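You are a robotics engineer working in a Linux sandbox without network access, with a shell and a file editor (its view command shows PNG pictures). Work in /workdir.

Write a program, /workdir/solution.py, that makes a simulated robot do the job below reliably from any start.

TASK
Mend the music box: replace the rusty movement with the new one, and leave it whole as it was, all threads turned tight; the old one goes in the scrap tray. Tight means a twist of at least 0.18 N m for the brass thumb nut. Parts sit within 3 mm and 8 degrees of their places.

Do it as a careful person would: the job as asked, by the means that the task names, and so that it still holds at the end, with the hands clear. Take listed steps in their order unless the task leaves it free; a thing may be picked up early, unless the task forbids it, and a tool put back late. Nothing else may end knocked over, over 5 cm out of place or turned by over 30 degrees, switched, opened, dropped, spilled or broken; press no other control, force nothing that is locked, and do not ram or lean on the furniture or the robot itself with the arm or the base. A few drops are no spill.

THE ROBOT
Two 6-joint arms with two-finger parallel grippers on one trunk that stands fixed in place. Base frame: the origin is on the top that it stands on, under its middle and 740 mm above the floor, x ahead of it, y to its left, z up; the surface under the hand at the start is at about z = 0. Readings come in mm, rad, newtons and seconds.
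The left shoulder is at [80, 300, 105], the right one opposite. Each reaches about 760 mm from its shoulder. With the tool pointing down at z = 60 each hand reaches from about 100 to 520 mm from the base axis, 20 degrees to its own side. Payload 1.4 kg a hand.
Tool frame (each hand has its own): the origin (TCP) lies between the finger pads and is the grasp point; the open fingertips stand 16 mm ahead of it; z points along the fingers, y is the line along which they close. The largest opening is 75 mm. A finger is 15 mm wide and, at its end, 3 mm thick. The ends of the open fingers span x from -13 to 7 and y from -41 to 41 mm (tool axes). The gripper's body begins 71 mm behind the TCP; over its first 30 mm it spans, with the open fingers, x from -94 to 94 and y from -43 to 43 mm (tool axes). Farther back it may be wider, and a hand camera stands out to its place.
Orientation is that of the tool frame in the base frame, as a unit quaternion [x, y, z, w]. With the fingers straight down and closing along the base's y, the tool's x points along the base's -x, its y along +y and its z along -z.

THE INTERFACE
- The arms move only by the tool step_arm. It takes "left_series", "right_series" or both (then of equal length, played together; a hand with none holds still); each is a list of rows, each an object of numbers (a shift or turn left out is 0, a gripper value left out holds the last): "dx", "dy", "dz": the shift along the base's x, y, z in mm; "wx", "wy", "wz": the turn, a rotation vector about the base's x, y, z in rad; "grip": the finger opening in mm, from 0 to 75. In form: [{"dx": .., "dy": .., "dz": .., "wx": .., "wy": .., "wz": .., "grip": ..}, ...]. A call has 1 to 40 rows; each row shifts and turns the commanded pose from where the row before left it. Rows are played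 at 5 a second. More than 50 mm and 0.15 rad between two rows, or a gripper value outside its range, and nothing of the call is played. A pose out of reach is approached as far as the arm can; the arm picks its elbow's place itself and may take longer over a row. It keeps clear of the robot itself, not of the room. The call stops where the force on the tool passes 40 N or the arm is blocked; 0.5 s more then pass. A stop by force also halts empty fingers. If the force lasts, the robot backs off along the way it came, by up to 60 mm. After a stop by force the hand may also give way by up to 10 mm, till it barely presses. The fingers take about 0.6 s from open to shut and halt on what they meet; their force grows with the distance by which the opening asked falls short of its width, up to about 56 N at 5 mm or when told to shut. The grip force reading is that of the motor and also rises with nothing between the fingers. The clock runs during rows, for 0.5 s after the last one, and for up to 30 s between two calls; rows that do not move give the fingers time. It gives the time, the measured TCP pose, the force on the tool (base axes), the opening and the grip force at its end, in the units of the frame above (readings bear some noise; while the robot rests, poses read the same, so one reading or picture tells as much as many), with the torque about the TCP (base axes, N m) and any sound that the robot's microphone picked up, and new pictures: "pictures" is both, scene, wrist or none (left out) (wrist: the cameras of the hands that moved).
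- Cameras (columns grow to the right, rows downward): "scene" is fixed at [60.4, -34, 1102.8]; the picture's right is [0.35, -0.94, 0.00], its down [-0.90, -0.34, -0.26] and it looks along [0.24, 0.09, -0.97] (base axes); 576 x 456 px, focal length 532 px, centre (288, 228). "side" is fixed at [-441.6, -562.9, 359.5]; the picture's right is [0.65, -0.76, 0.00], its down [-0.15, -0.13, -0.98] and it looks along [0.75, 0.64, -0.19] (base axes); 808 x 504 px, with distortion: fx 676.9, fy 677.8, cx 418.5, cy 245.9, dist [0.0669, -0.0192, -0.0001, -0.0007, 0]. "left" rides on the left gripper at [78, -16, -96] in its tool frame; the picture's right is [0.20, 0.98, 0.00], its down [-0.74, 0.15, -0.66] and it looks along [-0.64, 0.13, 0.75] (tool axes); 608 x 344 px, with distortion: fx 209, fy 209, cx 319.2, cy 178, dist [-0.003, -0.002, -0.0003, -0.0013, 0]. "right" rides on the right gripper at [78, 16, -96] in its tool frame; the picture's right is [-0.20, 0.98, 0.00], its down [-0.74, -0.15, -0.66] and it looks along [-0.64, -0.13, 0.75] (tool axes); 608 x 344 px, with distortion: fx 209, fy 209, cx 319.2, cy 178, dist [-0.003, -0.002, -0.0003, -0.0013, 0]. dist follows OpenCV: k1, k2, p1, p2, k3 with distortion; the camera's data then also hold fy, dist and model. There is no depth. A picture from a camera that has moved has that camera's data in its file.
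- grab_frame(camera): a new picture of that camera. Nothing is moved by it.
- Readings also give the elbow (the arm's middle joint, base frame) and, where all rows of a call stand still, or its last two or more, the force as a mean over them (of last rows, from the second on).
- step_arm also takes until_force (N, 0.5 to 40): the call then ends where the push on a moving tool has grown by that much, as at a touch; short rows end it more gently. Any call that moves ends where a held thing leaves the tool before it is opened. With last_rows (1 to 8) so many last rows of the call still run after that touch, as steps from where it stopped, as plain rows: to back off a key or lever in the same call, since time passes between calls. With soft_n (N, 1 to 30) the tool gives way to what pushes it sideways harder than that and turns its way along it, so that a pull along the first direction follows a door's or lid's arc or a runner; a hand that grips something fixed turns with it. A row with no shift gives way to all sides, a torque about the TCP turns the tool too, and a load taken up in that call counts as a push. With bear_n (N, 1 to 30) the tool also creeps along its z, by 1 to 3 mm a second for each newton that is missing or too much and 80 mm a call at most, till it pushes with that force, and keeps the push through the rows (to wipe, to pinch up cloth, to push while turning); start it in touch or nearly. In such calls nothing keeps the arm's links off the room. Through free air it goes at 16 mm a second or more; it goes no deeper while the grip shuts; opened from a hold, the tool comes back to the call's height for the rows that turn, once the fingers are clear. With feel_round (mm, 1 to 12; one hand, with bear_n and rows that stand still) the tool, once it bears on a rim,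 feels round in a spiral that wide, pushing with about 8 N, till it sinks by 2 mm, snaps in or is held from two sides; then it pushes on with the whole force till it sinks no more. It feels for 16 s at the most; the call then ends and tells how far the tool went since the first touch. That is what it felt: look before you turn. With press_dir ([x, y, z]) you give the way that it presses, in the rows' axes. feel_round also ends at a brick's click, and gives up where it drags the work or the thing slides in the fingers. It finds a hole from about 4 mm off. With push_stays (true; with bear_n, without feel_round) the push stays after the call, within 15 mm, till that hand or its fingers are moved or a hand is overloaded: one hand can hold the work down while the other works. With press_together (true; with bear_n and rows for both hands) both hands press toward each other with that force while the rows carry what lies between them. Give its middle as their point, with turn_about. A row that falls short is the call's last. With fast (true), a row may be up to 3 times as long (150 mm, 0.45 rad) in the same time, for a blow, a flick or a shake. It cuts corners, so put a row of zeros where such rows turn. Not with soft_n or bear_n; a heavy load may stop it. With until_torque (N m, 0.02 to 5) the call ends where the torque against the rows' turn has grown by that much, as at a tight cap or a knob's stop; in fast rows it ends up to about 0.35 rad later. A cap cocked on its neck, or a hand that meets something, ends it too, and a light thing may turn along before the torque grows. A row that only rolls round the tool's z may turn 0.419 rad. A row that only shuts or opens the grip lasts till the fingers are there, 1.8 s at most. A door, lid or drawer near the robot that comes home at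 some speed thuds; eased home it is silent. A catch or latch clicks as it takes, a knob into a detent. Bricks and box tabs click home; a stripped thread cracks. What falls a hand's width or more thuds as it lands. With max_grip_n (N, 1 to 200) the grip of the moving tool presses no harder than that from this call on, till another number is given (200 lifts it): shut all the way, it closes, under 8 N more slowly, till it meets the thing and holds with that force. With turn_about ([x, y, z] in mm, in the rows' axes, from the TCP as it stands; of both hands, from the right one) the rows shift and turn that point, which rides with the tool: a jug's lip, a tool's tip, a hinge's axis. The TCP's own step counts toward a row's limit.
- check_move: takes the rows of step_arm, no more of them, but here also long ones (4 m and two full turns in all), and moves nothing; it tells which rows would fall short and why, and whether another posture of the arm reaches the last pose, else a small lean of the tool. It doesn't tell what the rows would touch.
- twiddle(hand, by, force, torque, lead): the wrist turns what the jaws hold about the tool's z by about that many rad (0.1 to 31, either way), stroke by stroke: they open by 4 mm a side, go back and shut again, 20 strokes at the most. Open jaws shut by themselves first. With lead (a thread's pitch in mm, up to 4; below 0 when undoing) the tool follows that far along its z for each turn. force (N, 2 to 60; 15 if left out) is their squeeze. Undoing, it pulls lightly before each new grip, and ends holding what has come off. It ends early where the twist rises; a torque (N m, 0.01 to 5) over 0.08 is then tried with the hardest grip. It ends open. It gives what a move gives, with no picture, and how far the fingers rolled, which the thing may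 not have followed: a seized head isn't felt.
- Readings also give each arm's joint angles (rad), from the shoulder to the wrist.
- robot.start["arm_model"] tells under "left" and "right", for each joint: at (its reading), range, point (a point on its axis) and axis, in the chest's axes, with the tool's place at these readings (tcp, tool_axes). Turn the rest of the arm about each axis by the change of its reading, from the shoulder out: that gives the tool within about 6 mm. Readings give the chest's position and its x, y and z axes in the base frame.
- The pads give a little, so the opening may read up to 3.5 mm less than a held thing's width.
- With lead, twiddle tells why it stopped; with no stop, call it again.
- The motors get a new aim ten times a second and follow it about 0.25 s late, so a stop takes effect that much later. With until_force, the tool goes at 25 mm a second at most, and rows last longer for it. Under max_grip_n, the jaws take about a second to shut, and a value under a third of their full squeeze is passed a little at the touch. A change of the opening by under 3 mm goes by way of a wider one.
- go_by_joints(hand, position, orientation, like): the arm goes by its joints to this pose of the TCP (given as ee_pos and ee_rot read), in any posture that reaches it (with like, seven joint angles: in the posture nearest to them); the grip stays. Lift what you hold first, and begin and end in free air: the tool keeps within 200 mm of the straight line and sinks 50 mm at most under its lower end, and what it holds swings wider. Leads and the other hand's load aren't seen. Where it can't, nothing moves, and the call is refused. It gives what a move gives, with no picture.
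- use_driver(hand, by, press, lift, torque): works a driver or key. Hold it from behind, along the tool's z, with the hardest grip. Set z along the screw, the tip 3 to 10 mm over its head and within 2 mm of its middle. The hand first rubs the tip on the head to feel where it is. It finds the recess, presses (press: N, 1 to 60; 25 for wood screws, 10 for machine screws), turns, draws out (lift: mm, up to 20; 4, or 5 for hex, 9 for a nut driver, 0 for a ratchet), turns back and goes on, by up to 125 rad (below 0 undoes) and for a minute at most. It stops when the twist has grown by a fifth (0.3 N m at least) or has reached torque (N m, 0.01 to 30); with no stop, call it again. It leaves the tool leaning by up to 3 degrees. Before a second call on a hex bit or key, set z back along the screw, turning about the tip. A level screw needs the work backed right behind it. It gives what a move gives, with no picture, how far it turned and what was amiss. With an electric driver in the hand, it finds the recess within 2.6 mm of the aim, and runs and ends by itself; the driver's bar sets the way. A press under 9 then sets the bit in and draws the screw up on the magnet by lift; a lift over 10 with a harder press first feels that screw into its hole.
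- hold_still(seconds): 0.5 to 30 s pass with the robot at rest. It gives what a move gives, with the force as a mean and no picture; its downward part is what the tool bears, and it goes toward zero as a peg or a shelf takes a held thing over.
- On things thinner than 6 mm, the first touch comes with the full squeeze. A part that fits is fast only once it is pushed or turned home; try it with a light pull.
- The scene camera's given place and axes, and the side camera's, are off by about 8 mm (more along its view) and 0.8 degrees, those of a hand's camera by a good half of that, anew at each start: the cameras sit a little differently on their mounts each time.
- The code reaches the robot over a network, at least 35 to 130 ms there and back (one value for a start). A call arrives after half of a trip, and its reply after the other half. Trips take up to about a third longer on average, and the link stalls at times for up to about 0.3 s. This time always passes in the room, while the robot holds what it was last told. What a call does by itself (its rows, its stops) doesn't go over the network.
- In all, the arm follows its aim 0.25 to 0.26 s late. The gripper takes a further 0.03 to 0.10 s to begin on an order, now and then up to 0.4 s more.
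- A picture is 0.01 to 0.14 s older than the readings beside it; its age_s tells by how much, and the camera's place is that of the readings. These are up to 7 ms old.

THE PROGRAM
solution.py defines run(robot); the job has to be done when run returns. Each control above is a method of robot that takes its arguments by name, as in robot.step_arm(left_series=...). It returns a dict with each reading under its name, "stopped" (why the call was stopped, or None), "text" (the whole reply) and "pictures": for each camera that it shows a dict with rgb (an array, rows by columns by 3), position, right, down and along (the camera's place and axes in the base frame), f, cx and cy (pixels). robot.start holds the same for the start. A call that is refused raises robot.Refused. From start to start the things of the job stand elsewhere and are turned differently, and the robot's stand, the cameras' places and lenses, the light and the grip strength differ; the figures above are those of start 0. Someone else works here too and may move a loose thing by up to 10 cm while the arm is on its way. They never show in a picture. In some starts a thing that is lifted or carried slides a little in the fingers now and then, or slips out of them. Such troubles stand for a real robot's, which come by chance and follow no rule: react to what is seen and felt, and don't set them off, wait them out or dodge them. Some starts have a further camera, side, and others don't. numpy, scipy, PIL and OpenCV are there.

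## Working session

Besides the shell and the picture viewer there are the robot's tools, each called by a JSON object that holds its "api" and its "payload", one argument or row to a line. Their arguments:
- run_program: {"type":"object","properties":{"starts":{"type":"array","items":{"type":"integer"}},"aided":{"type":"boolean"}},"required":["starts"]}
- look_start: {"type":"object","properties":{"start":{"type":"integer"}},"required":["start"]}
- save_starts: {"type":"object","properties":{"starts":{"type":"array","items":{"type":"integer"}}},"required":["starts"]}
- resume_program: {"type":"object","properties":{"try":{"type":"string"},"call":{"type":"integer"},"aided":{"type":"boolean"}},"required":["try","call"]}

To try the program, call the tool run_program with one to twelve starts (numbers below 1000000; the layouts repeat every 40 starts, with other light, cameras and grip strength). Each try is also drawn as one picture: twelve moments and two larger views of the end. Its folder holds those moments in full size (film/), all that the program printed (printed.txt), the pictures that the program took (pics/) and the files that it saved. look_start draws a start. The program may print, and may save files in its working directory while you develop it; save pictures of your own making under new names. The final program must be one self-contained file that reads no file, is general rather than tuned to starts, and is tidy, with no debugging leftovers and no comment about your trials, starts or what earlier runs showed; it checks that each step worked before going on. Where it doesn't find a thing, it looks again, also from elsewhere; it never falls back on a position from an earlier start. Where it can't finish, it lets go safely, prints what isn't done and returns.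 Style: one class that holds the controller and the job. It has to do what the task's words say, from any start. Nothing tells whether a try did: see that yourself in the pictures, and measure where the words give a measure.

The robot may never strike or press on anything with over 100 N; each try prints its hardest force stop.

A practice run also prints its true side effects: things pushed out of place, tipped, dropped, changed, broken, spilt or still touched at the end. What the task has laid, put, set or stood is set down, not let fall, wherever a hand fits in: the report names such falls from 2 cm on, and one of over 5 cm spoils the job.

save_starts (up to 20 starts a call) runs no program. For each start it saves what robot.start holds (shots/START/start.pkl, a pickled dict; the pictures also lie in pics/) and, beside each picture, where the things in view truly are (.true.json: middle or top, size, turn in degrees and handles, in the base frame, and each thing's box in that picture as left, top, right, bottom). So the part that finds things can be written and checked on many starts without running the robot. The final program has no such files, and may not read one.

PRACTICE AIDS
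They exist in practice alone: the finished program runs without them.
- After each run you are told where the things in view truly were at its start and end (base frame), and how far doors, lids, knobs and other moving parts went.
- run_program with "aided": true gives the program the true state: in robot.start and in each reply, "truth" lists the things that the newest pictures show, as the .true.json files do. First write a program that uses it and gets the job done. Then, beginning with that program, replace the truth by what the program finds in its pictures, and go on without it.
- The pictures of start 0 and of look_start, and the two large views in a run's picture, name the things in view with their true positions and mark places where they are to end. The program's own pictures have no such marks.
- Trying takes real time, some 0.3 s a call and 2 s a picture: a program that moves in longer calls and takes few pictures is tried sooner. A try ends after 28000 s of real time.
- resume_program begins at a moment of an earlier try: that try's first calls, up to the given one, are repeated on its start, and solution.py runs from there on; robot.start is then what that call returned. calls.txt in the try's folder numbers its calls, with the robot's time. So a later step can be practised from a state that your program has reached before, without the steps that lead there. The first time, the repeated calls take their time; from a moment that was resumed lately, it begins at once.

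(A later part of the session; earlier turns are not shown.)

```bash
cd /workdir; ls; ls dev runs runs/005_start38 runs/005_start38/pics; wc -l dev/*.py; cat dev/vis.py
```

```text
alltruth.txt
dev
pics
runs
shots
solution.py
start0
v
dev:
base.py
ctl.py
ex1.py
f.pkl
g.pkl
g2.pkl
geo.py
harness.py
model.py
util.py
views.pkl
vis.py

runs:
003_start1
004_start19
004_start2
004_start38
004_start7
005_start38

runs/005_start38:
calls.pkl
calls.txt
film
film.png
pics
printed.txt
snaps.pkl
solution.py
trace.txt

runs/005_start38/pics:
000_left.json
000_left.png
000_right.json
000_right.png
000_scene.json
000_scene.png
000_side.json
000_side.png
003_left.json
003_left.png
006_left.json
006_left.png
008_left.json
008_left.png
010_left.json
010_left.png
013_left.json
013_left.png
016_left.json
016_left.png
018_left.json
018_left.png
026_left.json
026_left.png
028_left.json
028_left.png
031_left.json
031_left.png
034_left.json
034_left.png
043_left.json
043_left.png
045_left.json
045_left.png
048_left.json
048_left.png
052_left.json
052_left.png
055_left.json
055_left.png
057_left.json
057_left.png
060_left.json
060_left.png
069_left.json
069_left.png
071_left.json
071_left.png
075_left.json
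075_left.png
078_left.json
078_left.png
080_left.json
080_left.png
083_left.json
083_left.png
091_left.json
091_left.png
094_left.json
094_left.png
097_left.json
097_left.png
   79 dev/base.py
  269 dev/ctl.py
   50 dev/ex1.py
   70 dev/geo.py
   47 dev/harness.py
  132 dev/model.py
   23 dev/util.py
  247 dev/vis.py
  917 total
import cv2
import numpy as np
from scipy.spatial.transform import Rotation

# ---------------------------------------------------------------- poses

UP = np.array([0.0, 0.0, 1.0])


def turn(vector):
    return cv2.Rodrigues(np.asarray(vector, float))[0]


def turn_of(matrix):
    return Rotation.from_matrix(matrix[:3, :3]).as_rotvec()


def pose(place=(0, 0, 0), axes=None):
    out = np.eye(4)
    out[:3, 3] = place
    if axes is not None:
        out[:3, :3] = axes
    return out


def nudge(step):
    return pose(step[:3], turn(step[3:]))


def step_of(move):
    return np.r_[move[:3, 3], turn_of(move)]


def inv(frame):
    return pose(-frame[:3, :3].T @ frame[:3, 3], frame[:3, :3].T)


def apply(frame, points):
    return np.asarray(points, float) @ frame[:3, :3].T + frame[:3, 3]


def unit(vectors):
    return vectors / (np.linalg.norm(vectors, axis=-1, keepdims=True) + 1e-9)


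# ---------------------------------------------------------------- shapes

PAINTS = dict(table=(118, 120, 126), board=(185, 160, 118), fence=(45, 88, 64), case=(72, 34, 30),
              cover=(230, 212, 168), brass=(195, 155, 52), pink=(195, 130, 148), finger=(34, 34, 34),
              tray=(190, 55, 50), mat=(120, 160, 195), dark=(55, 55, 60), screw=(215, 215, 215),
              metal=(150, 150, 150), mask=(0, 0, 0))
PLAIN = ("fence", "case", "finger", "dark", "pink")
PAINT = {name: index for index, name in enumerate(PAINTS)}


def tint(rgb):
    """Log brightness and two log colour ratios, so that a colour cast drops out of differences."""
    mix = np.array([[0.2, 1, 0.5], [0.2, -1, 0.5], [0.2, 0, -1]], np.float32)
    return np.log(np.asarray(rgb, np.float32) + 20) @ mix


TINTS = tint(list(PAINTS.values()))


def block(x0, x1, y0, y1, z0, z1, paint):
    ring = [(x0, y0), (x1, y0), (x1, y1), (x0, y1)]
    return [(x, y, z0) for x, y in ring], [(x, y, z1) for x, y in ring], paint


def turned(r0, r1, z0, z1, paint, x=0.0, y=0.0, sides=24):
    angles = np.arange(sides) * 2 * np.pi / sides
    ring = np.c_[np.cos(angles), np.sin(angles), np.zeros(sides)] * (1 + 3.3 / sides ** 2)
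    return ring * r0 + (x, y, z0), ring * r1 + (x, y, z1), paint


def shape(solids):
    """Faces and edges of a union of convex solids, each given as two rings of corners and a paint."""
    normals, offsets, first, paints, patches, ends, sides, sharp = [], [], [], [], [], [], [], []
    for lower, upper, paint in solids:
        lower, upper = np.asarray(lower, float), np.asarray(upper, float)
        n, base = len(lower), len(paints)
        after = np.roll(np.arange(n), -1)
        normal = unit(np.vstack([np.cross(upper[after] - lower, upper - lower[after]),
                                 np.cross(lower[1] - lower[0], lower[2] - lower[1]),
                                 np.cross(upper[1] - upper[0], upper[2] - upper[1])]))
        centres = np.vstack([(lower + upper + lower[after] + upper[after]) / 4, lower[0], upper[0]])
        normal *= np.sign(((centres - (lower + upper).mean(0) / 2) * normal).sum(1))[:, None]
        first.append(base)
        normals.append(normal)
        offsets.append((normal * centres).sum(1))
        paints += [PAINT[paint]] * (n + 2)
        walls = base + np.arange(n)
        own = list(walls if n == 4 else [base] * n) + [base + n, base + n + 1]
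        patches += [1000 + PAINT[paint]] * (n + 2) if paint in PLAIN else own
        ends += [np.stack([lower, lower[after]], 1), np.stack([upper, upper[after]], 1),
                 np.stack([lower[after], upper[after]], 1)]
        sides += [np.c_[walls, [base + n] * n], np.c_[walls, [base + n + 1] * n], np.c_[walls, walls[after]]]
        sharp += [True] * (2 * n) + [n == 4] * n
    return dict(normals=np.vstack(normals), offsets=np.concatenate(offsets), first=np.array(first),
                paints=np.array(paints), patches=np.array(patches), ends=np.vstack(ends),
                sides=np.vstack(sides), sharp=np.array(sharp))


def cast(things, rays):
    """Depth, paint and patch of what rays from the camera meet first; things are (shape, pose in the camera)."""
    depth = np.full(len(rays), np.inf)
    paint = np.full(len(rays), PAINT["table"])
    patch = np.full(len(rays), -1)
    for number, (body, frame) in enumerate(things):
        slope = (rays @ (frame[:3, :3] @ body["normals"].T)).astype(np.float32) + 1e-12
        reach = (body["offsets"] - body["normals"] @ inv(frame)[:3, 3]).astype(np.float32) / slope
        enter = np.where(slope < 0, reach, -np.inf)
        near = np.maximum.reduceat(enter, body["first"], axis=1)
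        far = np.minimum.reduceat(np.where(slope > 0, reach, np.inf), body["first"], axis=1)
        near = np.where((near < far) & (near > 0), near, np.inf).min(1)
        hit = near < depth
        face = (enter[hit] == near[hit, None]).argmax(1)
        depth[hit], paint[hit], patch[hit] = near[hit], body["paints"][face], body["patches"][face] + 10000 * number
    return depth, paint, patch


# ---------------------------------------------------------------- fitting shapes to pictures

def view_of(picture):
    """A picture made ready for measuring: free of distortion, with its camera's pose as read."""
    lens = np.array([[picture["f"], 0, picture["cx"]], [0, picture.get("fy", picture["f"]), picture["cy"]], [0, 0, 1]])
    rgb = np.asarray(picture["rgb"], np.float32)
    if "dist" in picture:
        maps = cv2.initUndistortRectifyMap(lens, np.asarray(picture["dist"]), None, lens, rgb.shape[1::-1], cv2.CV_32F)
        rgb = np.clip(cv2.remap(rgb, *maps, cv2.INTER_CUBIC, borderMode=cv2.BORDER_REPLICATE), 0, 255)
    rgb = cv2.GaussianBlur(rgb, (0, 0), 0.6)
    axes = Rotation.from_matrix(np.array([picture["right"], picture["down"], picture["along"]]).T).as_matrix()
    return dict(rgb=rgb, tint=tint(rgb), focal=np.diag(lens)[:2], centre=lens[:2, 2],
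                frame=pose(picture["position"], axes))


def pixels(view, points):
    return points[..., :2] / np.maximum(points[..., 2:], 1.0) * view["focal"] + view["centre"]


def rays(view, uv):
    flat = (np.asarray(uv, float) - view["centre"]) / view["focal"]
    return np.concatenate([flat, np.ones_like(flat[..., :1])], -1)


def inside(view, uv, rim=4):
    return ((uv > rim) & (uv < np.array(view["rgb"].shape[1::-1]) - 1 - rim)).all(-1)


def sample(image, uv):
    return cv2.remap(image, uv.astype(np.float32), None, cv2.INTER_LINEAR, borderMode=cv2.BORDER_REPLICATE)


def outline(view, body, frame, others=(), spacing=3.0, clear=2.0):
    """Points on the edges of a shape that should show cleanly, with the change of colour expected across each."""
    eye = inv(frame)[:3, 3]
    facing = (body["normals"] @ eye > body["offsets"])[body["sides"]]
    edges = np.flatnonzero((facing[:, 0] != facing[:, 1]) | (facing.all(1) & body["sharp"]))
    span = pixels(view, apply(frame, body["ends"][edges]))
    counts = np.clip(np.round(np.linalg.norm(span[:, 1] - span[:, 0], axis=1) / spacing), 1, 120).astype(int)
    edge = np.repeat(edges, counts)
    share = np.concatenate([(np.arange(n) + 0.5) / n for n in counts])
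    along = body["ends"][edge, 1] - body["ends"][edge, 0]
    points = body["ends"][edge, 0] + along * share[:, None]
    seen = apply(frame, points)
    uv = pixels(view, seen)
    normal = unit(pixels(view, apply(frame, points + unit(along) * 0.1)) - uv)[:, ::-1] * (1, -1)
    things = [(body, frame)] + list(others)
    keep = np.flatnonzero(inside(view, uv) & (seen[:, 2] > 20))
    keep = keep[cast(things, rays(view, uv[keep]))[0] > seen[keep, 2] - 0.5]
    beside = uv[keep, None] + normal[keep, None] * np.array([-clear, -0.2, 0.2, clear])[:, None]
    _, paint, patch = (a.reshape(-1, 4) for a in cast(things, rays(view, beside.reshape(-1, 2))))
    clean = (patch[:, 0] == patch[:, 1]) & (patch[:, 2] == patch[:, 3]) & (patch[:, 1] != patch[:, 2])
    clean &= (paint != PAINT["mask"]).all(1)
    keep, paint = keep[clean], paint[clean]
    change = TINTS[paint[:, 2]] - TINTS[paint[:, 1]]
    change[(paint == PAINT["metal"]).any(1)] = 0
    return dict(points=points[keep], normal=normal[keep], change=change, edge=edge[keep], share=share[keep])


def likeness(steps, change):
    """From 0 to 1: how well colour steps (.., points, 3) agree with the expected ones; none expected suits any."""
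    size = np.linalg.norm(change, axis=-1)
    total = np.linalg.norm(steps, axis=-1)
    along = (steps * unit(change)).sum(-1)
    signed = (along - 0.4 * np.sqrt(np.maximum(total ** 2 - along ** 2, 0))) / (0.1 + 0.3 * size)
    return np.where(size > 0.05, np.tanh(np.maximum(signed, 0)), 0.5 * np.tanh(total / 0.2))


def search(view, marks, frames, blur=1.5):
    """The mean likeness of an outline at each of many poses."""
    if blur not in view:
        view[blur] = cv2.GaussianBlur(view["tint"], (0, 0), blur)
    uv = pixels(view, marks["points"] @ frames[:, :3, :3].transpose(0, 2, 1) + frames[:, None, :3, 3])
    reach = marks["normal"] * (blur + 0.5)
    steps = sample(view[blur], uv + reach) - sample(view[blur], uv - reach)
    return (likeness(steps, marks["change"]) * inside(view, uv, 2)).mean(1)


def find_edges(view, marks, frame, reach):
    """For each point of an outline: where its edge lies in the picture, and how sure that is."""
    uv = pixels(view, apply(frame, marks["points"]))
    normal = marks["normal"]
    offsets = np.arange(-reach - 1.5, reach + 1.6, 0.5)
    line = uv[None] + offsets[:, None, None] * normal
    aside = normal[:, ::-1] * (1, -1)
    rgb = (sample(view["rgb"], line - aside) + sample(view["rgb"], line) + sample(view["rgb"], line + aside)) / 3
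    tints = tint(rgb)
    like = likeness(tints[6:] - tints[:-6], marks["change"])
    slope = np.linalg.norm(rgb[2:] - rgb[:-2], axis=-1)
    before, middle, after = slope[1:-3], slope[2:-2], slope[3:-1]
    peak = (middle >= before) & (middle > after)
    merit = peak * like * np.sqrt(middle) * np.exp(-0.7 * (offsets[3:-3, None] / reach) ** 2)
    best = merit.argmax(0), np.arange(len(uv))
    fine = 0.25 * (before[best] - after[best]) / np.minimum(before[best] - 2 * middle[best] + after[best], -1e-6)
    weight = peak[best] * like[best] * np.tanh(middle[best] / 12)
    return uv + (offsets[3:-3][best[0]] + np.clip(fine, -0.5, 0.5))[:, None] * normal, weight


def edge_rows(view, marks, frame, found):
    """Misses across the edges in pixels, and their change with a small step of the shape in its own axes."""
    seen = apply(frame, marks["points"])
    miss = ((found - pixels(view, seen)) * marks["normal"]).sum(1)
    pull = marks["normal"] * view["focal"] / seen[:, 2:]
    pull = np.c_[pull, -(pull * seen[:, :2]).sum(1) / seen[:, 2]] @ frame[:3, :3]
    return miss, np.c_[pull, np.cross(marks["points"], pull)]


def fit(sights, frame, spread, reaches=(5, 3, 2, 2), prior=None):
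    """Pose of one thing from sights (view, shape, camera pose, other things in the camera); also its covariance and merit."""
    prior = frame if prior is None else prior
    stiffness = np.diag(1 / np.square(spread))
    for reach in reaches:
        data = []
        for view, body, camera, others in sights:
            marks = outline(view, body, inv(camera) @ frame, others)
            if len(marks["points"]) >= 8:
                data.append((view, marks, inv(camera), *find_edges(view, marks, inv(camera) @ frame, reach)))
        if not data:
            return prior, np.diag(np.square(spread)), 0.0
        for _ in range(4):
            parts = [edge_rows(view, marks, back @ frame, found) for view, marks, back, found, _ in data]
            miss, rows = np.concatenate([p[0] for p in parts]), np.vstack([p[1] for p in parts])
            weight = np.concatenate([d[4] for d in data]) / (1 + (miss / (0.25 * reach)) ** 2) ** 2
            normal = rows.T @ (rows * weight[:, None]) + stiffness
            frame = frame @ nudge(np.linalg.solve(normal, rows.T @ (weight * miss) + stiffness @ step_of(inv(frame) @ prior)))
    return frame, np.linalg.inv(normal), float(weight.mean())
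```

```bash
cd /workdir; cat dev/model.py dev/ctl.py
```

```text
# ---------------------------------------------------------------- the arm

JOINTS = [0, 1, 3, 4, 5, 6]
HANDS = dict(left=1, right=-1)


def arm_of(start, hand):
    model, chest = start["arm_model"][hand], np.array(start["chest position"])
    return dict(home=np.array(model["at"])[JOINTS], range=np.array(model["range"])[JOINTS], side=HANDS[hand],
                points=np.array(model["point"])[JOINTS] + chest, axes=unit(np.array(model["axis"])[JOINTS]),
                tool=pose(model["tcp"] + chest, Rotation.from_matrix(np.array(model["tool_axes"]).T).as_matrix()))


def forward(arm, joints):
    """The tool's pose at these joint angles, and its change with each of them."""
    frame, axes, points = np.eye(4), np.zeros((6, 3)), np.zeros((6, 3))
    for n, (axis, point) in enumerate(zip(arm["axes"], arm["points"])):
        axes[n], points[n] = frame[:3, :3] @ axis, apply(frame, point)
        swing = turn(axis * (joints[n] - arm["home"][n]))
        frame = frame @ pose(point - swing @ point, swing)
    frame = frame @ arm["tool"]
    return frame, np.vstack([np.cross(axes, frame[:3, 3] - points).T, axes.T])


def bearing(arm, place):
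    return np.arctan2(place[1] - arm["points"][0, 1], place[0] - arm["points"][0, 0])


def wrap(angle):
    return (angle + np.pi) % (2 * np.pi) - np.pi


def heading(frame):
    return np.arctan2(frame[1, 0], frame[0, 0])


def upright(place, yaw=0.0):
    return pose(place, turn(UP * yaw))


def pointing(place, yaw, lean=0.0):
    """A tool pose with the fingers down and the camera looking along the yaw; lean tips the fingers that way."""
    return pose(place, turn(UP * yaw) @ turn([0, np.pi - lean, 0]))


def raised(frame, by):
    return pose(UP * by) @ frame


def joints_for(arm, goal, joints=None):
    """Joint angles, elbow up, that put the tool at a pose; None where the arm is too short."""
    if joints is None:
        toward = bearing(arm, goal[:3, 3] - 44 * goal[:3, 0])
        roll = wrap(heading(goal) + np.pi - toward)
        joints = np.array([-arm["side"] * toward, 0.2, 1.8, 1.14, 1.57, arm["side"] * roll])
    scale = np.array([1, 1, 1, 200, 200, 200])
    for _ in range(25):
        frame, change = forward(arm, joints)
        miss = np.r_[goal[:3, 3] - frame[:3, 3], turn_of(goal @ inv(frame))] * scale
        if np.abs(miss).max() < 0.01:
            return joints
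        change = change * scale[:, None]
        step = np.linalg.solve(change.T @ change + np.eye(6), change.T @ miss)
        joints = joints + step * min(1, 0.5 / np.abs(step).max())
    return None


def slack(arm, joints):
    return -1.0 if joints is None else min((joints - arm["range"][:, 0]).min(), (arm["range"][:, 1] - joints).min())


def finger_solids(opening, paint):
    solids = []
    for side in (-1, 1):
        rings = [[(back, side * (opening / 2 + inner), z), (front, side * (opening / 2 + inner), z),
                  (front, side * (opening / 2 + outer), z), (back, side * (opening / 2 + outer), z)]
                 for z, front, back, inner, outer in FINGER]
        solids += [(a, b, paint) for a, b in zip(rings, rings[1:])]
    return solids


def palm_solid(opening):
    return block(-110, 14, -opening / 2 - 40, opening / 2 + 40, -75, -44, "mask")


def hand_points(opening):
    """Points over the underside of the hand, its camera and the wrist, in the tool's frame."""
    depths, _, backs, _, outers = np.array(FINGER)[::-1].T
    points = []
    for z in np.linspace(depths[-1], -28, 7):
        back = np.interp(z, depths, backs) if z > -27 else -110
        for x in np.linspace(6, back, int((6 - back) / 9) + 2):
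            points += [(x, side * (opening / 2 + y), z) for side in (-1, 1) for y in (0, np.interp(z, depths, outers))]
    wide = max(opening / 2 + 25, 45)
    points += [(x, y, -52) for x in np.linspace(-100, 10, 9) for y in np.linspace(-wide, wide, 9)]
    points += [(x, y, -80) for x in np.linspace(20, 98, 6) for y in np.linspace(-34, 34, 5)]
    points += [(-44 + 85 * np.cos(a), 85 * np.sin(a), z) for a in np.arange(0, 6.2, 0.4) for z in (-135, -200, -270)]
    return np.array(points)


def gap(points, obstacles):
    """The least distance from points to obstacles, which are boxes: (pose, low corner, high corner)."""
    least = np.inf
    for frame, low, high in obstacles:
        local = apply(inv(frame), points)
        out = np.maximum(low - local, local - high)
        least = min(least, (np.linalg.norm(np.maximum(out, 0), axis=-1) + np.minimum(out.max(-1), 0)).min())
    return least


# ---------------------------------------------------------------- the things

TIP = 15.5
FINGER = [(TIP, 6.0, -5.8, 0.0, 2.75), (-11.6, 6.1, -30.2, 0.8, 7.5), (-48.0, 6.3, -62.0, 3.0, 22.4)]

BOARD = ([block(-60, 60, -115, 115, 0, 14, "board")]
         + [turned(3.6, 3.6, 14, 15.5, "screw", x, y, 12) for x in (-48, 48) for y in (-103, 103)]
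         + [block(40 * s, 51.8 * s, -70, 70, 14, 22.5, "fence") for s in (-1, 1)]
         + [block(-29.7, 29.7, 86 * s, 100 * s, 14, 22.5, "fence") for s in (-1, 1)])
CASE = [block(-38.4, 38.4, -84.6, 84.6, 14, 21, "case"), block(-31.8, 31.8, -79.3, 79.3, 21, 54, "case")]
SOLIDS = dict(
    cone=[turned(12, 12, 0, 10, "pink"), turned(12, 2.8, 10, 54.3, "pink")],
    dish=[turned(27.1, 27.1, 3.4, 12, "metal")],
    nut=[turned(6, 6, 0, 4.6, "brass", sides=12), turned(12.7, 12.7, 4.6, 13.8, "brass")],
    cover=[block(-29.1, 29.1, -79.2, 79.2, 0, 8, "cover")],
    movement=[block(-26, 26, -22, 22, 0, 4, "metal"), turned(3, 3, 4, 74, "metal", -12, 0, 12)],
)
SEATS = {"cone": (0, 0, 75.5), "dish": (0, 0, 63.5), "left nut": (0, 67, 62), "right nut": (0, -67, 62), "cover": (0, 0, 54)}
SHAPES = {kind: shape(solids) for kind, solids in SOLIDS.items()}
PLAY = 0.003


class Mender:
    BACK_OFF = np.array([0.014, -0.025, -0.03, 0.02, 0.014, 0.02])

    def __init__(self, robot):
        self.robot = robot
        self.now = robot.start
        self.arms = {hand: arm_of(robot.start, hand) for hand in HANDS}
        self.joints = {hand: self.read_joints(hand) for hand in HANDS}
        self.aim = {hand: self.read_pose(hand) for hand in HANDS}
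        self.lead = {hand: np.zeros(6) for hand in HANDS}
        self.mount = {}
        self.slots = {hand: dict(zero=slice(n, n + 6), play=slice(n + 6, n + 12), mount=slice(n + 12, n + 18))
                      for hand, n in zip(HANDS, (3, 21))}
        self.state = np.zeros(39)
        self.cov = np.diag(np.square([25, 25, 0.05] + 2 * ([0.035] * 6 + [PLAY] * 6 + [3, 3, 6] + [0.008] * 3)))
        self.on_box = list(SEATS)
        self.loose = {}
        self.held = {}
        self.furniture = {}

    # ------------------------------------------------------------ readings and where the hands truly are

    def read_pose(self, hand):
        return pose(self.now[hand + "_ee_pos"], Rotation.from_quat(self.now[hand + "_ee_rot"]).as_matrix())

    def read_joints(self, hand):
        read = np.array(self.now[hand + "_joint angles"])[JOINTS]
        finer = joints_for(self.arms[hand], self.read_pose(hand), read)
        return read if finer is None else finer

    def opening(self, hand):
        return float(self.now[hand + "_grip_width"])

    def take(self, reply):
        """Takes over the readings of a reply; what is known of the joints' play fades as they move."""
        self.now = reply
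        for hand in HANDS:
            joints, play = self.read_joints(hand), self.slots[hand]["play"]
            keep = np.ones(len(self.state))
            keep[play] = np.exp(-np.abs(joints - self.joints[hand]) / 0.3)
            self.state *= keep
            self.cov = self.cov * np.outer(keep, keep) + np.diag((1 - keep ** 2) * PLAY ** 2)
            self.joints[hand] = joints
        return reply

    def offset(self, hand, state=None):
        state = self.state if state is None else state
        return state[self.slots[hand]["zero"]] + state[self.slots[hand]["play"]]

    def tool(self, hand, state=None):
        return forward(self.arms[hand], self.joints[hand] + self.offset(hand, state))[0]

    def eye(self, hand, state=None):
        """The hand camera's pose in the tool's frame."""
        return self.mount[hand] @ nudge((self.state if state is None else state)[self.slots[hand]["mount"]])

    def camera(self, hand, state=None):
        return self.tool(hand, state) @ self.eye(hand, state)

    def box(self, state=None):
        x, y, yaw = (self.state if state is None else state)[:3]
        return upright((x, y, 0), yaw)

    def learn(self, predict, measured, cov):
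        """A Kalman step on a measured pose, which predict gives as a function of the state."""
        before = self.state.copy()
        for _ in range(2):
            base = inv(predict(self.state))
            change = np.array([step_of(base @ predict(self.state + step)) for step in np.eye(len(before)) * 1e-4]).T * 1e4
            gain = self.cov @ change.T @ np.linalg.inv(change @ self.cov @ change.T + cov)
            self.state = before + gain @ (step_of(base @ measured) + change @ (self.state - before))
        self.cov = self.cov - gain @ change @ self.cov
        self.cov = (self.cov + self.cov.T) / 2

    # ------------------------------------------------------------ moving

    def play(self, hand, path, grip=None, rest=0, **options):
        """Commands a path of joint angles; False where it was cut short."""
        poses = [self.aim[hand]] + [forward(self.arms[hand], joints)[0] for joints in path]
        rows = []
        for a, b in zip(poses, poses[1:]):
            step = np.r_[b[:3, 3] - a[:3, 3], turn_of(b @ inv(a))]
            n = int(max(np.linalg.norm(step[:3]) / 45, np.linalg.norm(step[3:]) / 0.14)) + 1
            rows += [dict(zip(("dx", "dy", "dz", "wx", "wy", "wz"), (step / n).tolist())) for _ in range(n)]
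        rows += [dict(dx=0.0) for _ in range(rest)]
        if grip is not None:
            rows[0]["grip"] = float(grip)
        for n in range(0, len(rows), 40):
            reply = self.take(self.robot.step_arm(**{hand + "_series": rows[n:n + 40]}, **options))
            if reply["stopped"] or "out of reach" in reply["text"]:
                self.aim[hand] = self.read_pose(hand)
                return False
        self.aim[hand] = poses[-1]
        return True

    def jaws(self, hand, opening, force=None):
        options = {} if force is None else dict(max_grip_n=force)
        self.take(self.robot.step_arm(**{hand + "_series": [dict(grip=float(opening)), dict(dx=0.0)]}, **options))
        return self.opening(hand)

    def reach(self, hand, goal, lean=0.0, margin=0.03, near=None):
        """Motor angles for a true tool pose; the fingers may lean outward by so much where the wrist needs it."""
        arm = self.arms[hand]
        axis = turn(UP * bearing(arm, goal[:3, 3])) @ [0, -1, 0]
        for angle in np.arange(0, lean + 0.01, 0.06):
            joints = joints_for(arm, pose(goal[:3, 3], turn(axis * angle) @ goal[:3, :3]), near)
            if joints is not None and slack(arm, joints - self.offset(hand)) > margin:
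                return joints - self.offset(hand)
        return None

    def between(self, hand, a, b, pace=30.0):
        """Joint angles from a to b, one set for each row."""
        moved = inv(forward(self.arms[hand], a)[0]) @ forward(self.arms[hand], b)[0]
        n = int(max(np.linalg.norm(moved[:3, 3]) / pace, np.abs(b - a).max() * 280 / pace)) + 1
        return list(np.linspace(a, b, n + 1)[1:])

    def line(self, hand, a, b, pace, lean=0.0):
        """Joint angles along a straight line between two true poses; None where one can't be reached."""
        shift, swing = b[:3, 3] - a[:3, 3], turn_of(b @ inv(a))
        n = int(max(np.linalg.norm(shift), np.linalg.norm(swing) * 200) / pace) + 1
        path = [self.reach(hand, pose(a[:3, 3] + shift * s, turn(swing * s) @ a[:3, :3]), lean, 0.02)
                for s in np.arange(1, n + 1) / n]
        return None if any(joints is None for joints in path) else path

    def slide(self, hand, goal, pace=8.0, lean=0.0, **options):
        """Moves straight to a true pose, with the command as far ahead of the arm as it is now."""
        lag = joints_for(self.arms[hand], self.aim[hand], self.joints[hand]) - self.joints[hand]
        path = self.line(hand, self.tool(hand), goal, pace, lean)
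        if path is None:
            raise RuntimeError("a straight move is out of reach")
        return self.play(hand, [joints + lag for joints in path], **options)

    def settle(self, hand, goal, within=0.6, tries=4):
        """Brings the tool onto a true pose, each time from the same side, so that friction acts alike."""
        arm = self.arms[hand]
        back = self.BACK_OFF * [1, 1, 1, 1, arm["side"], 1]
        for _ in range(tries):
            want = self.reach(hand, goal, margin=0.0)
            if want is None:
                raise RuntimeError("a pose is out of reach")
            aim = want + self.lead[hand]
            path = [np.clip(aim + back * s, *(arm["range"] + (0.01, -0.01)).T) for s in (1, 1, 0.6, 0.3, 0.1, 0)]
            self.play(hand, path, rest=1)
            self.lead[hand] = np.clip(self.lead[hand] + want - self.joints[hand], -0.04, 0.04)
            miss = step_of(inv(goal) @ self.tool(hand))
            if np.linalg.norm(miss[:2]) < within and abs(miss[2]) < 2 * within and np.linalg.norm(miss[3:]) < within / 80:
                break
        return miss

    def obstacles(self, skip=()):
        things = {"pole": (np.eye(4), (-55, -55, 0), (55, 55, 600))}
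        things.update({hand + " base": (pose(arm["points"][0] * (1, 1, 0)), (-45, -45, 0), (45, 45, 130))
                       for hand, arm in self.arms.items()})
        things.update(self.furniture)
        things["board"] = (self.box(), (-60, -115, 0), (60, 115, 23))
        things["case"] = (self.box(), (-33, -80, 0), (33, 80, 76))
        things["spindle"] = (self.box(), (-12, -12, 0), (12, 12, 131 if "cone" in self.on_box else 97))
        for name, frame in self.loose.items():
            things[name] = (frame, *self.bounds(name))
        return [thing for name, thing in things.items() if name not in skip]

    def bounds(self, name):
        corners = SHAPES[name.split()[-1]]["ends"].reshape(-1, 3)
        return corners.min(0), corners.max(0)

    def cloud(self, hand, opening=None):
        """Points over the hand and what it holds."""
        points = hand_points(self.opening(hand) if opening is None else opening)
        if hand in self.held:
            name, grasp = self.held[hand]
            ends = SHAPES[name.split()[-1]]["ends"]
            own = np.vstack([ends[:, 0] + (ends[:, 1] - ends[:, 0]) * s for s in np.arange(0, 1, 0.125)])
            points = np.vstack([points, apply(grasp, np.unique(np.round(own / 4) * 4, axis=0))])
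        return points

    def room(self, hand, path, points, obstacles):
        frames = np.array([forward(self.arms[hand], joints + self.offset(hand))[0] for joints in path])
        return gap(points @ frames[:, :3, :3].transpose(0, 2, 1) + frames[:, None, :3, 3], obstacles)

    def travel(self, hand, goal, grip=None, lean=0.0):
        """Goes up, across and down to a true pose, no higher than is needed to clear everything."""
        arm, here = self.arms[hand], self.tool(hand)
        points, obstacles = self.cloud(hand, max(self.opening(hand), grip or 0)), self.obstacles()
        end = self.reach(hand, goal, lean, 0.02)
        if end is None:
            raise RuntimeError("a pose is out of reach")
        best = None
        for height in np.arange(max(here[2, 3], goal[2, 3]), 260, 15):
            tops = [raised(frame, height - frame[2, 3]) for frame in (here, goal)]
            a, b = (self.reach(hand, top, 0.7, 0.02) for top in tops)
            if a is None or b is None:
                break
            tucked = np.r_[(a[0] + b[0]) / 2, -0.25, 1.75, 1.45, 1.57, (a[5] + b[5]) / 2]
            for cost, across in ((0, self.between(hand, a, b)),
                                 (3, self.between(hand, a, tucked) + self.between(hand, tucked, b))):
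                room = min(self.room(hand, [a] + across, points, obstacles), 15) - cost - height / 100
                if best is None or room > best[0]:
                    best = (room, tops, across)
            if best[0] > 14.9 - height / 100:
                break
        if best is None:
            raise RuntimeError("no way to a pose")
        _, tops, across = best
        up = self.line(hand, here, tops[0], 25, 0.7) if tops[0][2, 3] > here[2, 3] + 1 else []
        down = self.line(hand, tops[1], goal, 20, 0.7) if tops[1][2, 3] > goal[2, 3] + 1 else []
        path = up + up[-1:] + across + across[-1:] * bool(down) + down
        return self.play(hand, path, grip=grip, rest=1)

    # ------------------------------------------------------------ seeing

    def picture(self, camera):
        reply = self.robot.grab_frame(camera=camera)
        return view_of(reply["pictures"][camera])

    def calibrate_fingers(self, hand):
        """Finds where the hand's camera sits, from the fingers' outline at several openings."""
        views = []
        for opening in (20, 50, 75):
            self.jaws(hand, opening)
            views.append((self.picture(hand), self.opening(hand)))
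        self.mount[hand] = inv(self.read_pose(hand)) @ views[-1][0]["frame"]
        back = inv(self.mount[hand])
        sights = [(view, shape([(apply(back, a), apply(back, b), paint) for a, b, paint in finger_solids(opening, "finger")]),
                   np.eye(4), [(shape([palm_solid(opening)]), back)]) for view, opening in views]
        across = np.arange(-10.5, 11, 1.5)
        frames = np.array([pose((x, y, z)) for x in across for y in across for z in range(-20, 21, 2)])
        score = sum(search(view, outline(view, body, np.eye(4), others, 6), frames) for view, body, _, others in sights)
        frame, cov, merit = fit(sights, frames[score.argmax()], [30, 30, 30, 0.02, 0.02, 0.02], prior=np.eye(4))
        self.learn(lambda state: inv(nudge(state[self.slots[hand]["mount"]])), frame, cov)
        return merit

    def box_shape(self, without=()):
        solids = BOARD + CASE
        for name in self.on_box:
            if name not in without:
                solids = solids + [(np.add(a, SEATS[name]), np.add(b, SEATS[name]), paint)
                                   for a, b, paint in SOLIDS[name.split()[-1]]]
        return shape(solids)

    def scenery(self, hand, skip=()):
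        """What a hand's camera should see, as (shape, pose in the camera)."""
        back, opening = inv(self.camera(hand)), self.opening(hand)
        things = [(shape(finger_solids(opening, "mask") + [palm_solid(opening)]), inv(self.eye(hand)))]
        if "box" not in skip:
            things.append((self.box_shape(skip), back @ self.box()))
        things += [(SHAPES[name.split()[-1]], back @ frame) for name, frame in self.loose.items() if name not in skip]
        if hand in self.held and self.held[hand][0] not in skip:
            name, grasp = self.held[hand]
            things.append((SHAPES[name.split()[-1]], inv(self.eye(hand)) @ grasp))
        return things

    def sight_box(self, hand, view, sweep=0):
        """Fits the box in a hand camera's picture and learns from it where the hand is; gives the fit's merit."""
        body, others = self.box_shape(), self.scenery(hand, ["box"])
        guess = start = inv(self.camera(hand)) @ self.box()
        if sweep:
            tilts = np.arange(-sweep, sweep + 1, 2.5) / view["focal"][0]
            turns = Rotation.from_rotvec([(a, b, c) for a in tilts for b in tilts for c in (-0.06, 0, 0.06)])
            frames = np.array([pose(axes=axes) for axes in turns.as_matrix()]) @ guess
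            start = frames[search(view, outline(view, body, guess, others, 7, 1), frames).argmax()]
        frame, cov, merit = fit([(view, body, np.eye(4), others)], start, [20, 20, 20, 0.1, 0.1, 0.1],
                                (8, 6, 4, 3, 2, 2) if sweep else (5, 3, 2, 2))
        if merit > 0.2:
            play = self.slots[hand]["play"]
            self.cov[play, play] += np.eye(6) * (PLAY / 2) ** 2
            self.learn(lambda state: inv(self.camera(hand, state)) @ self.box(state), frame, cov)
        return merit
```

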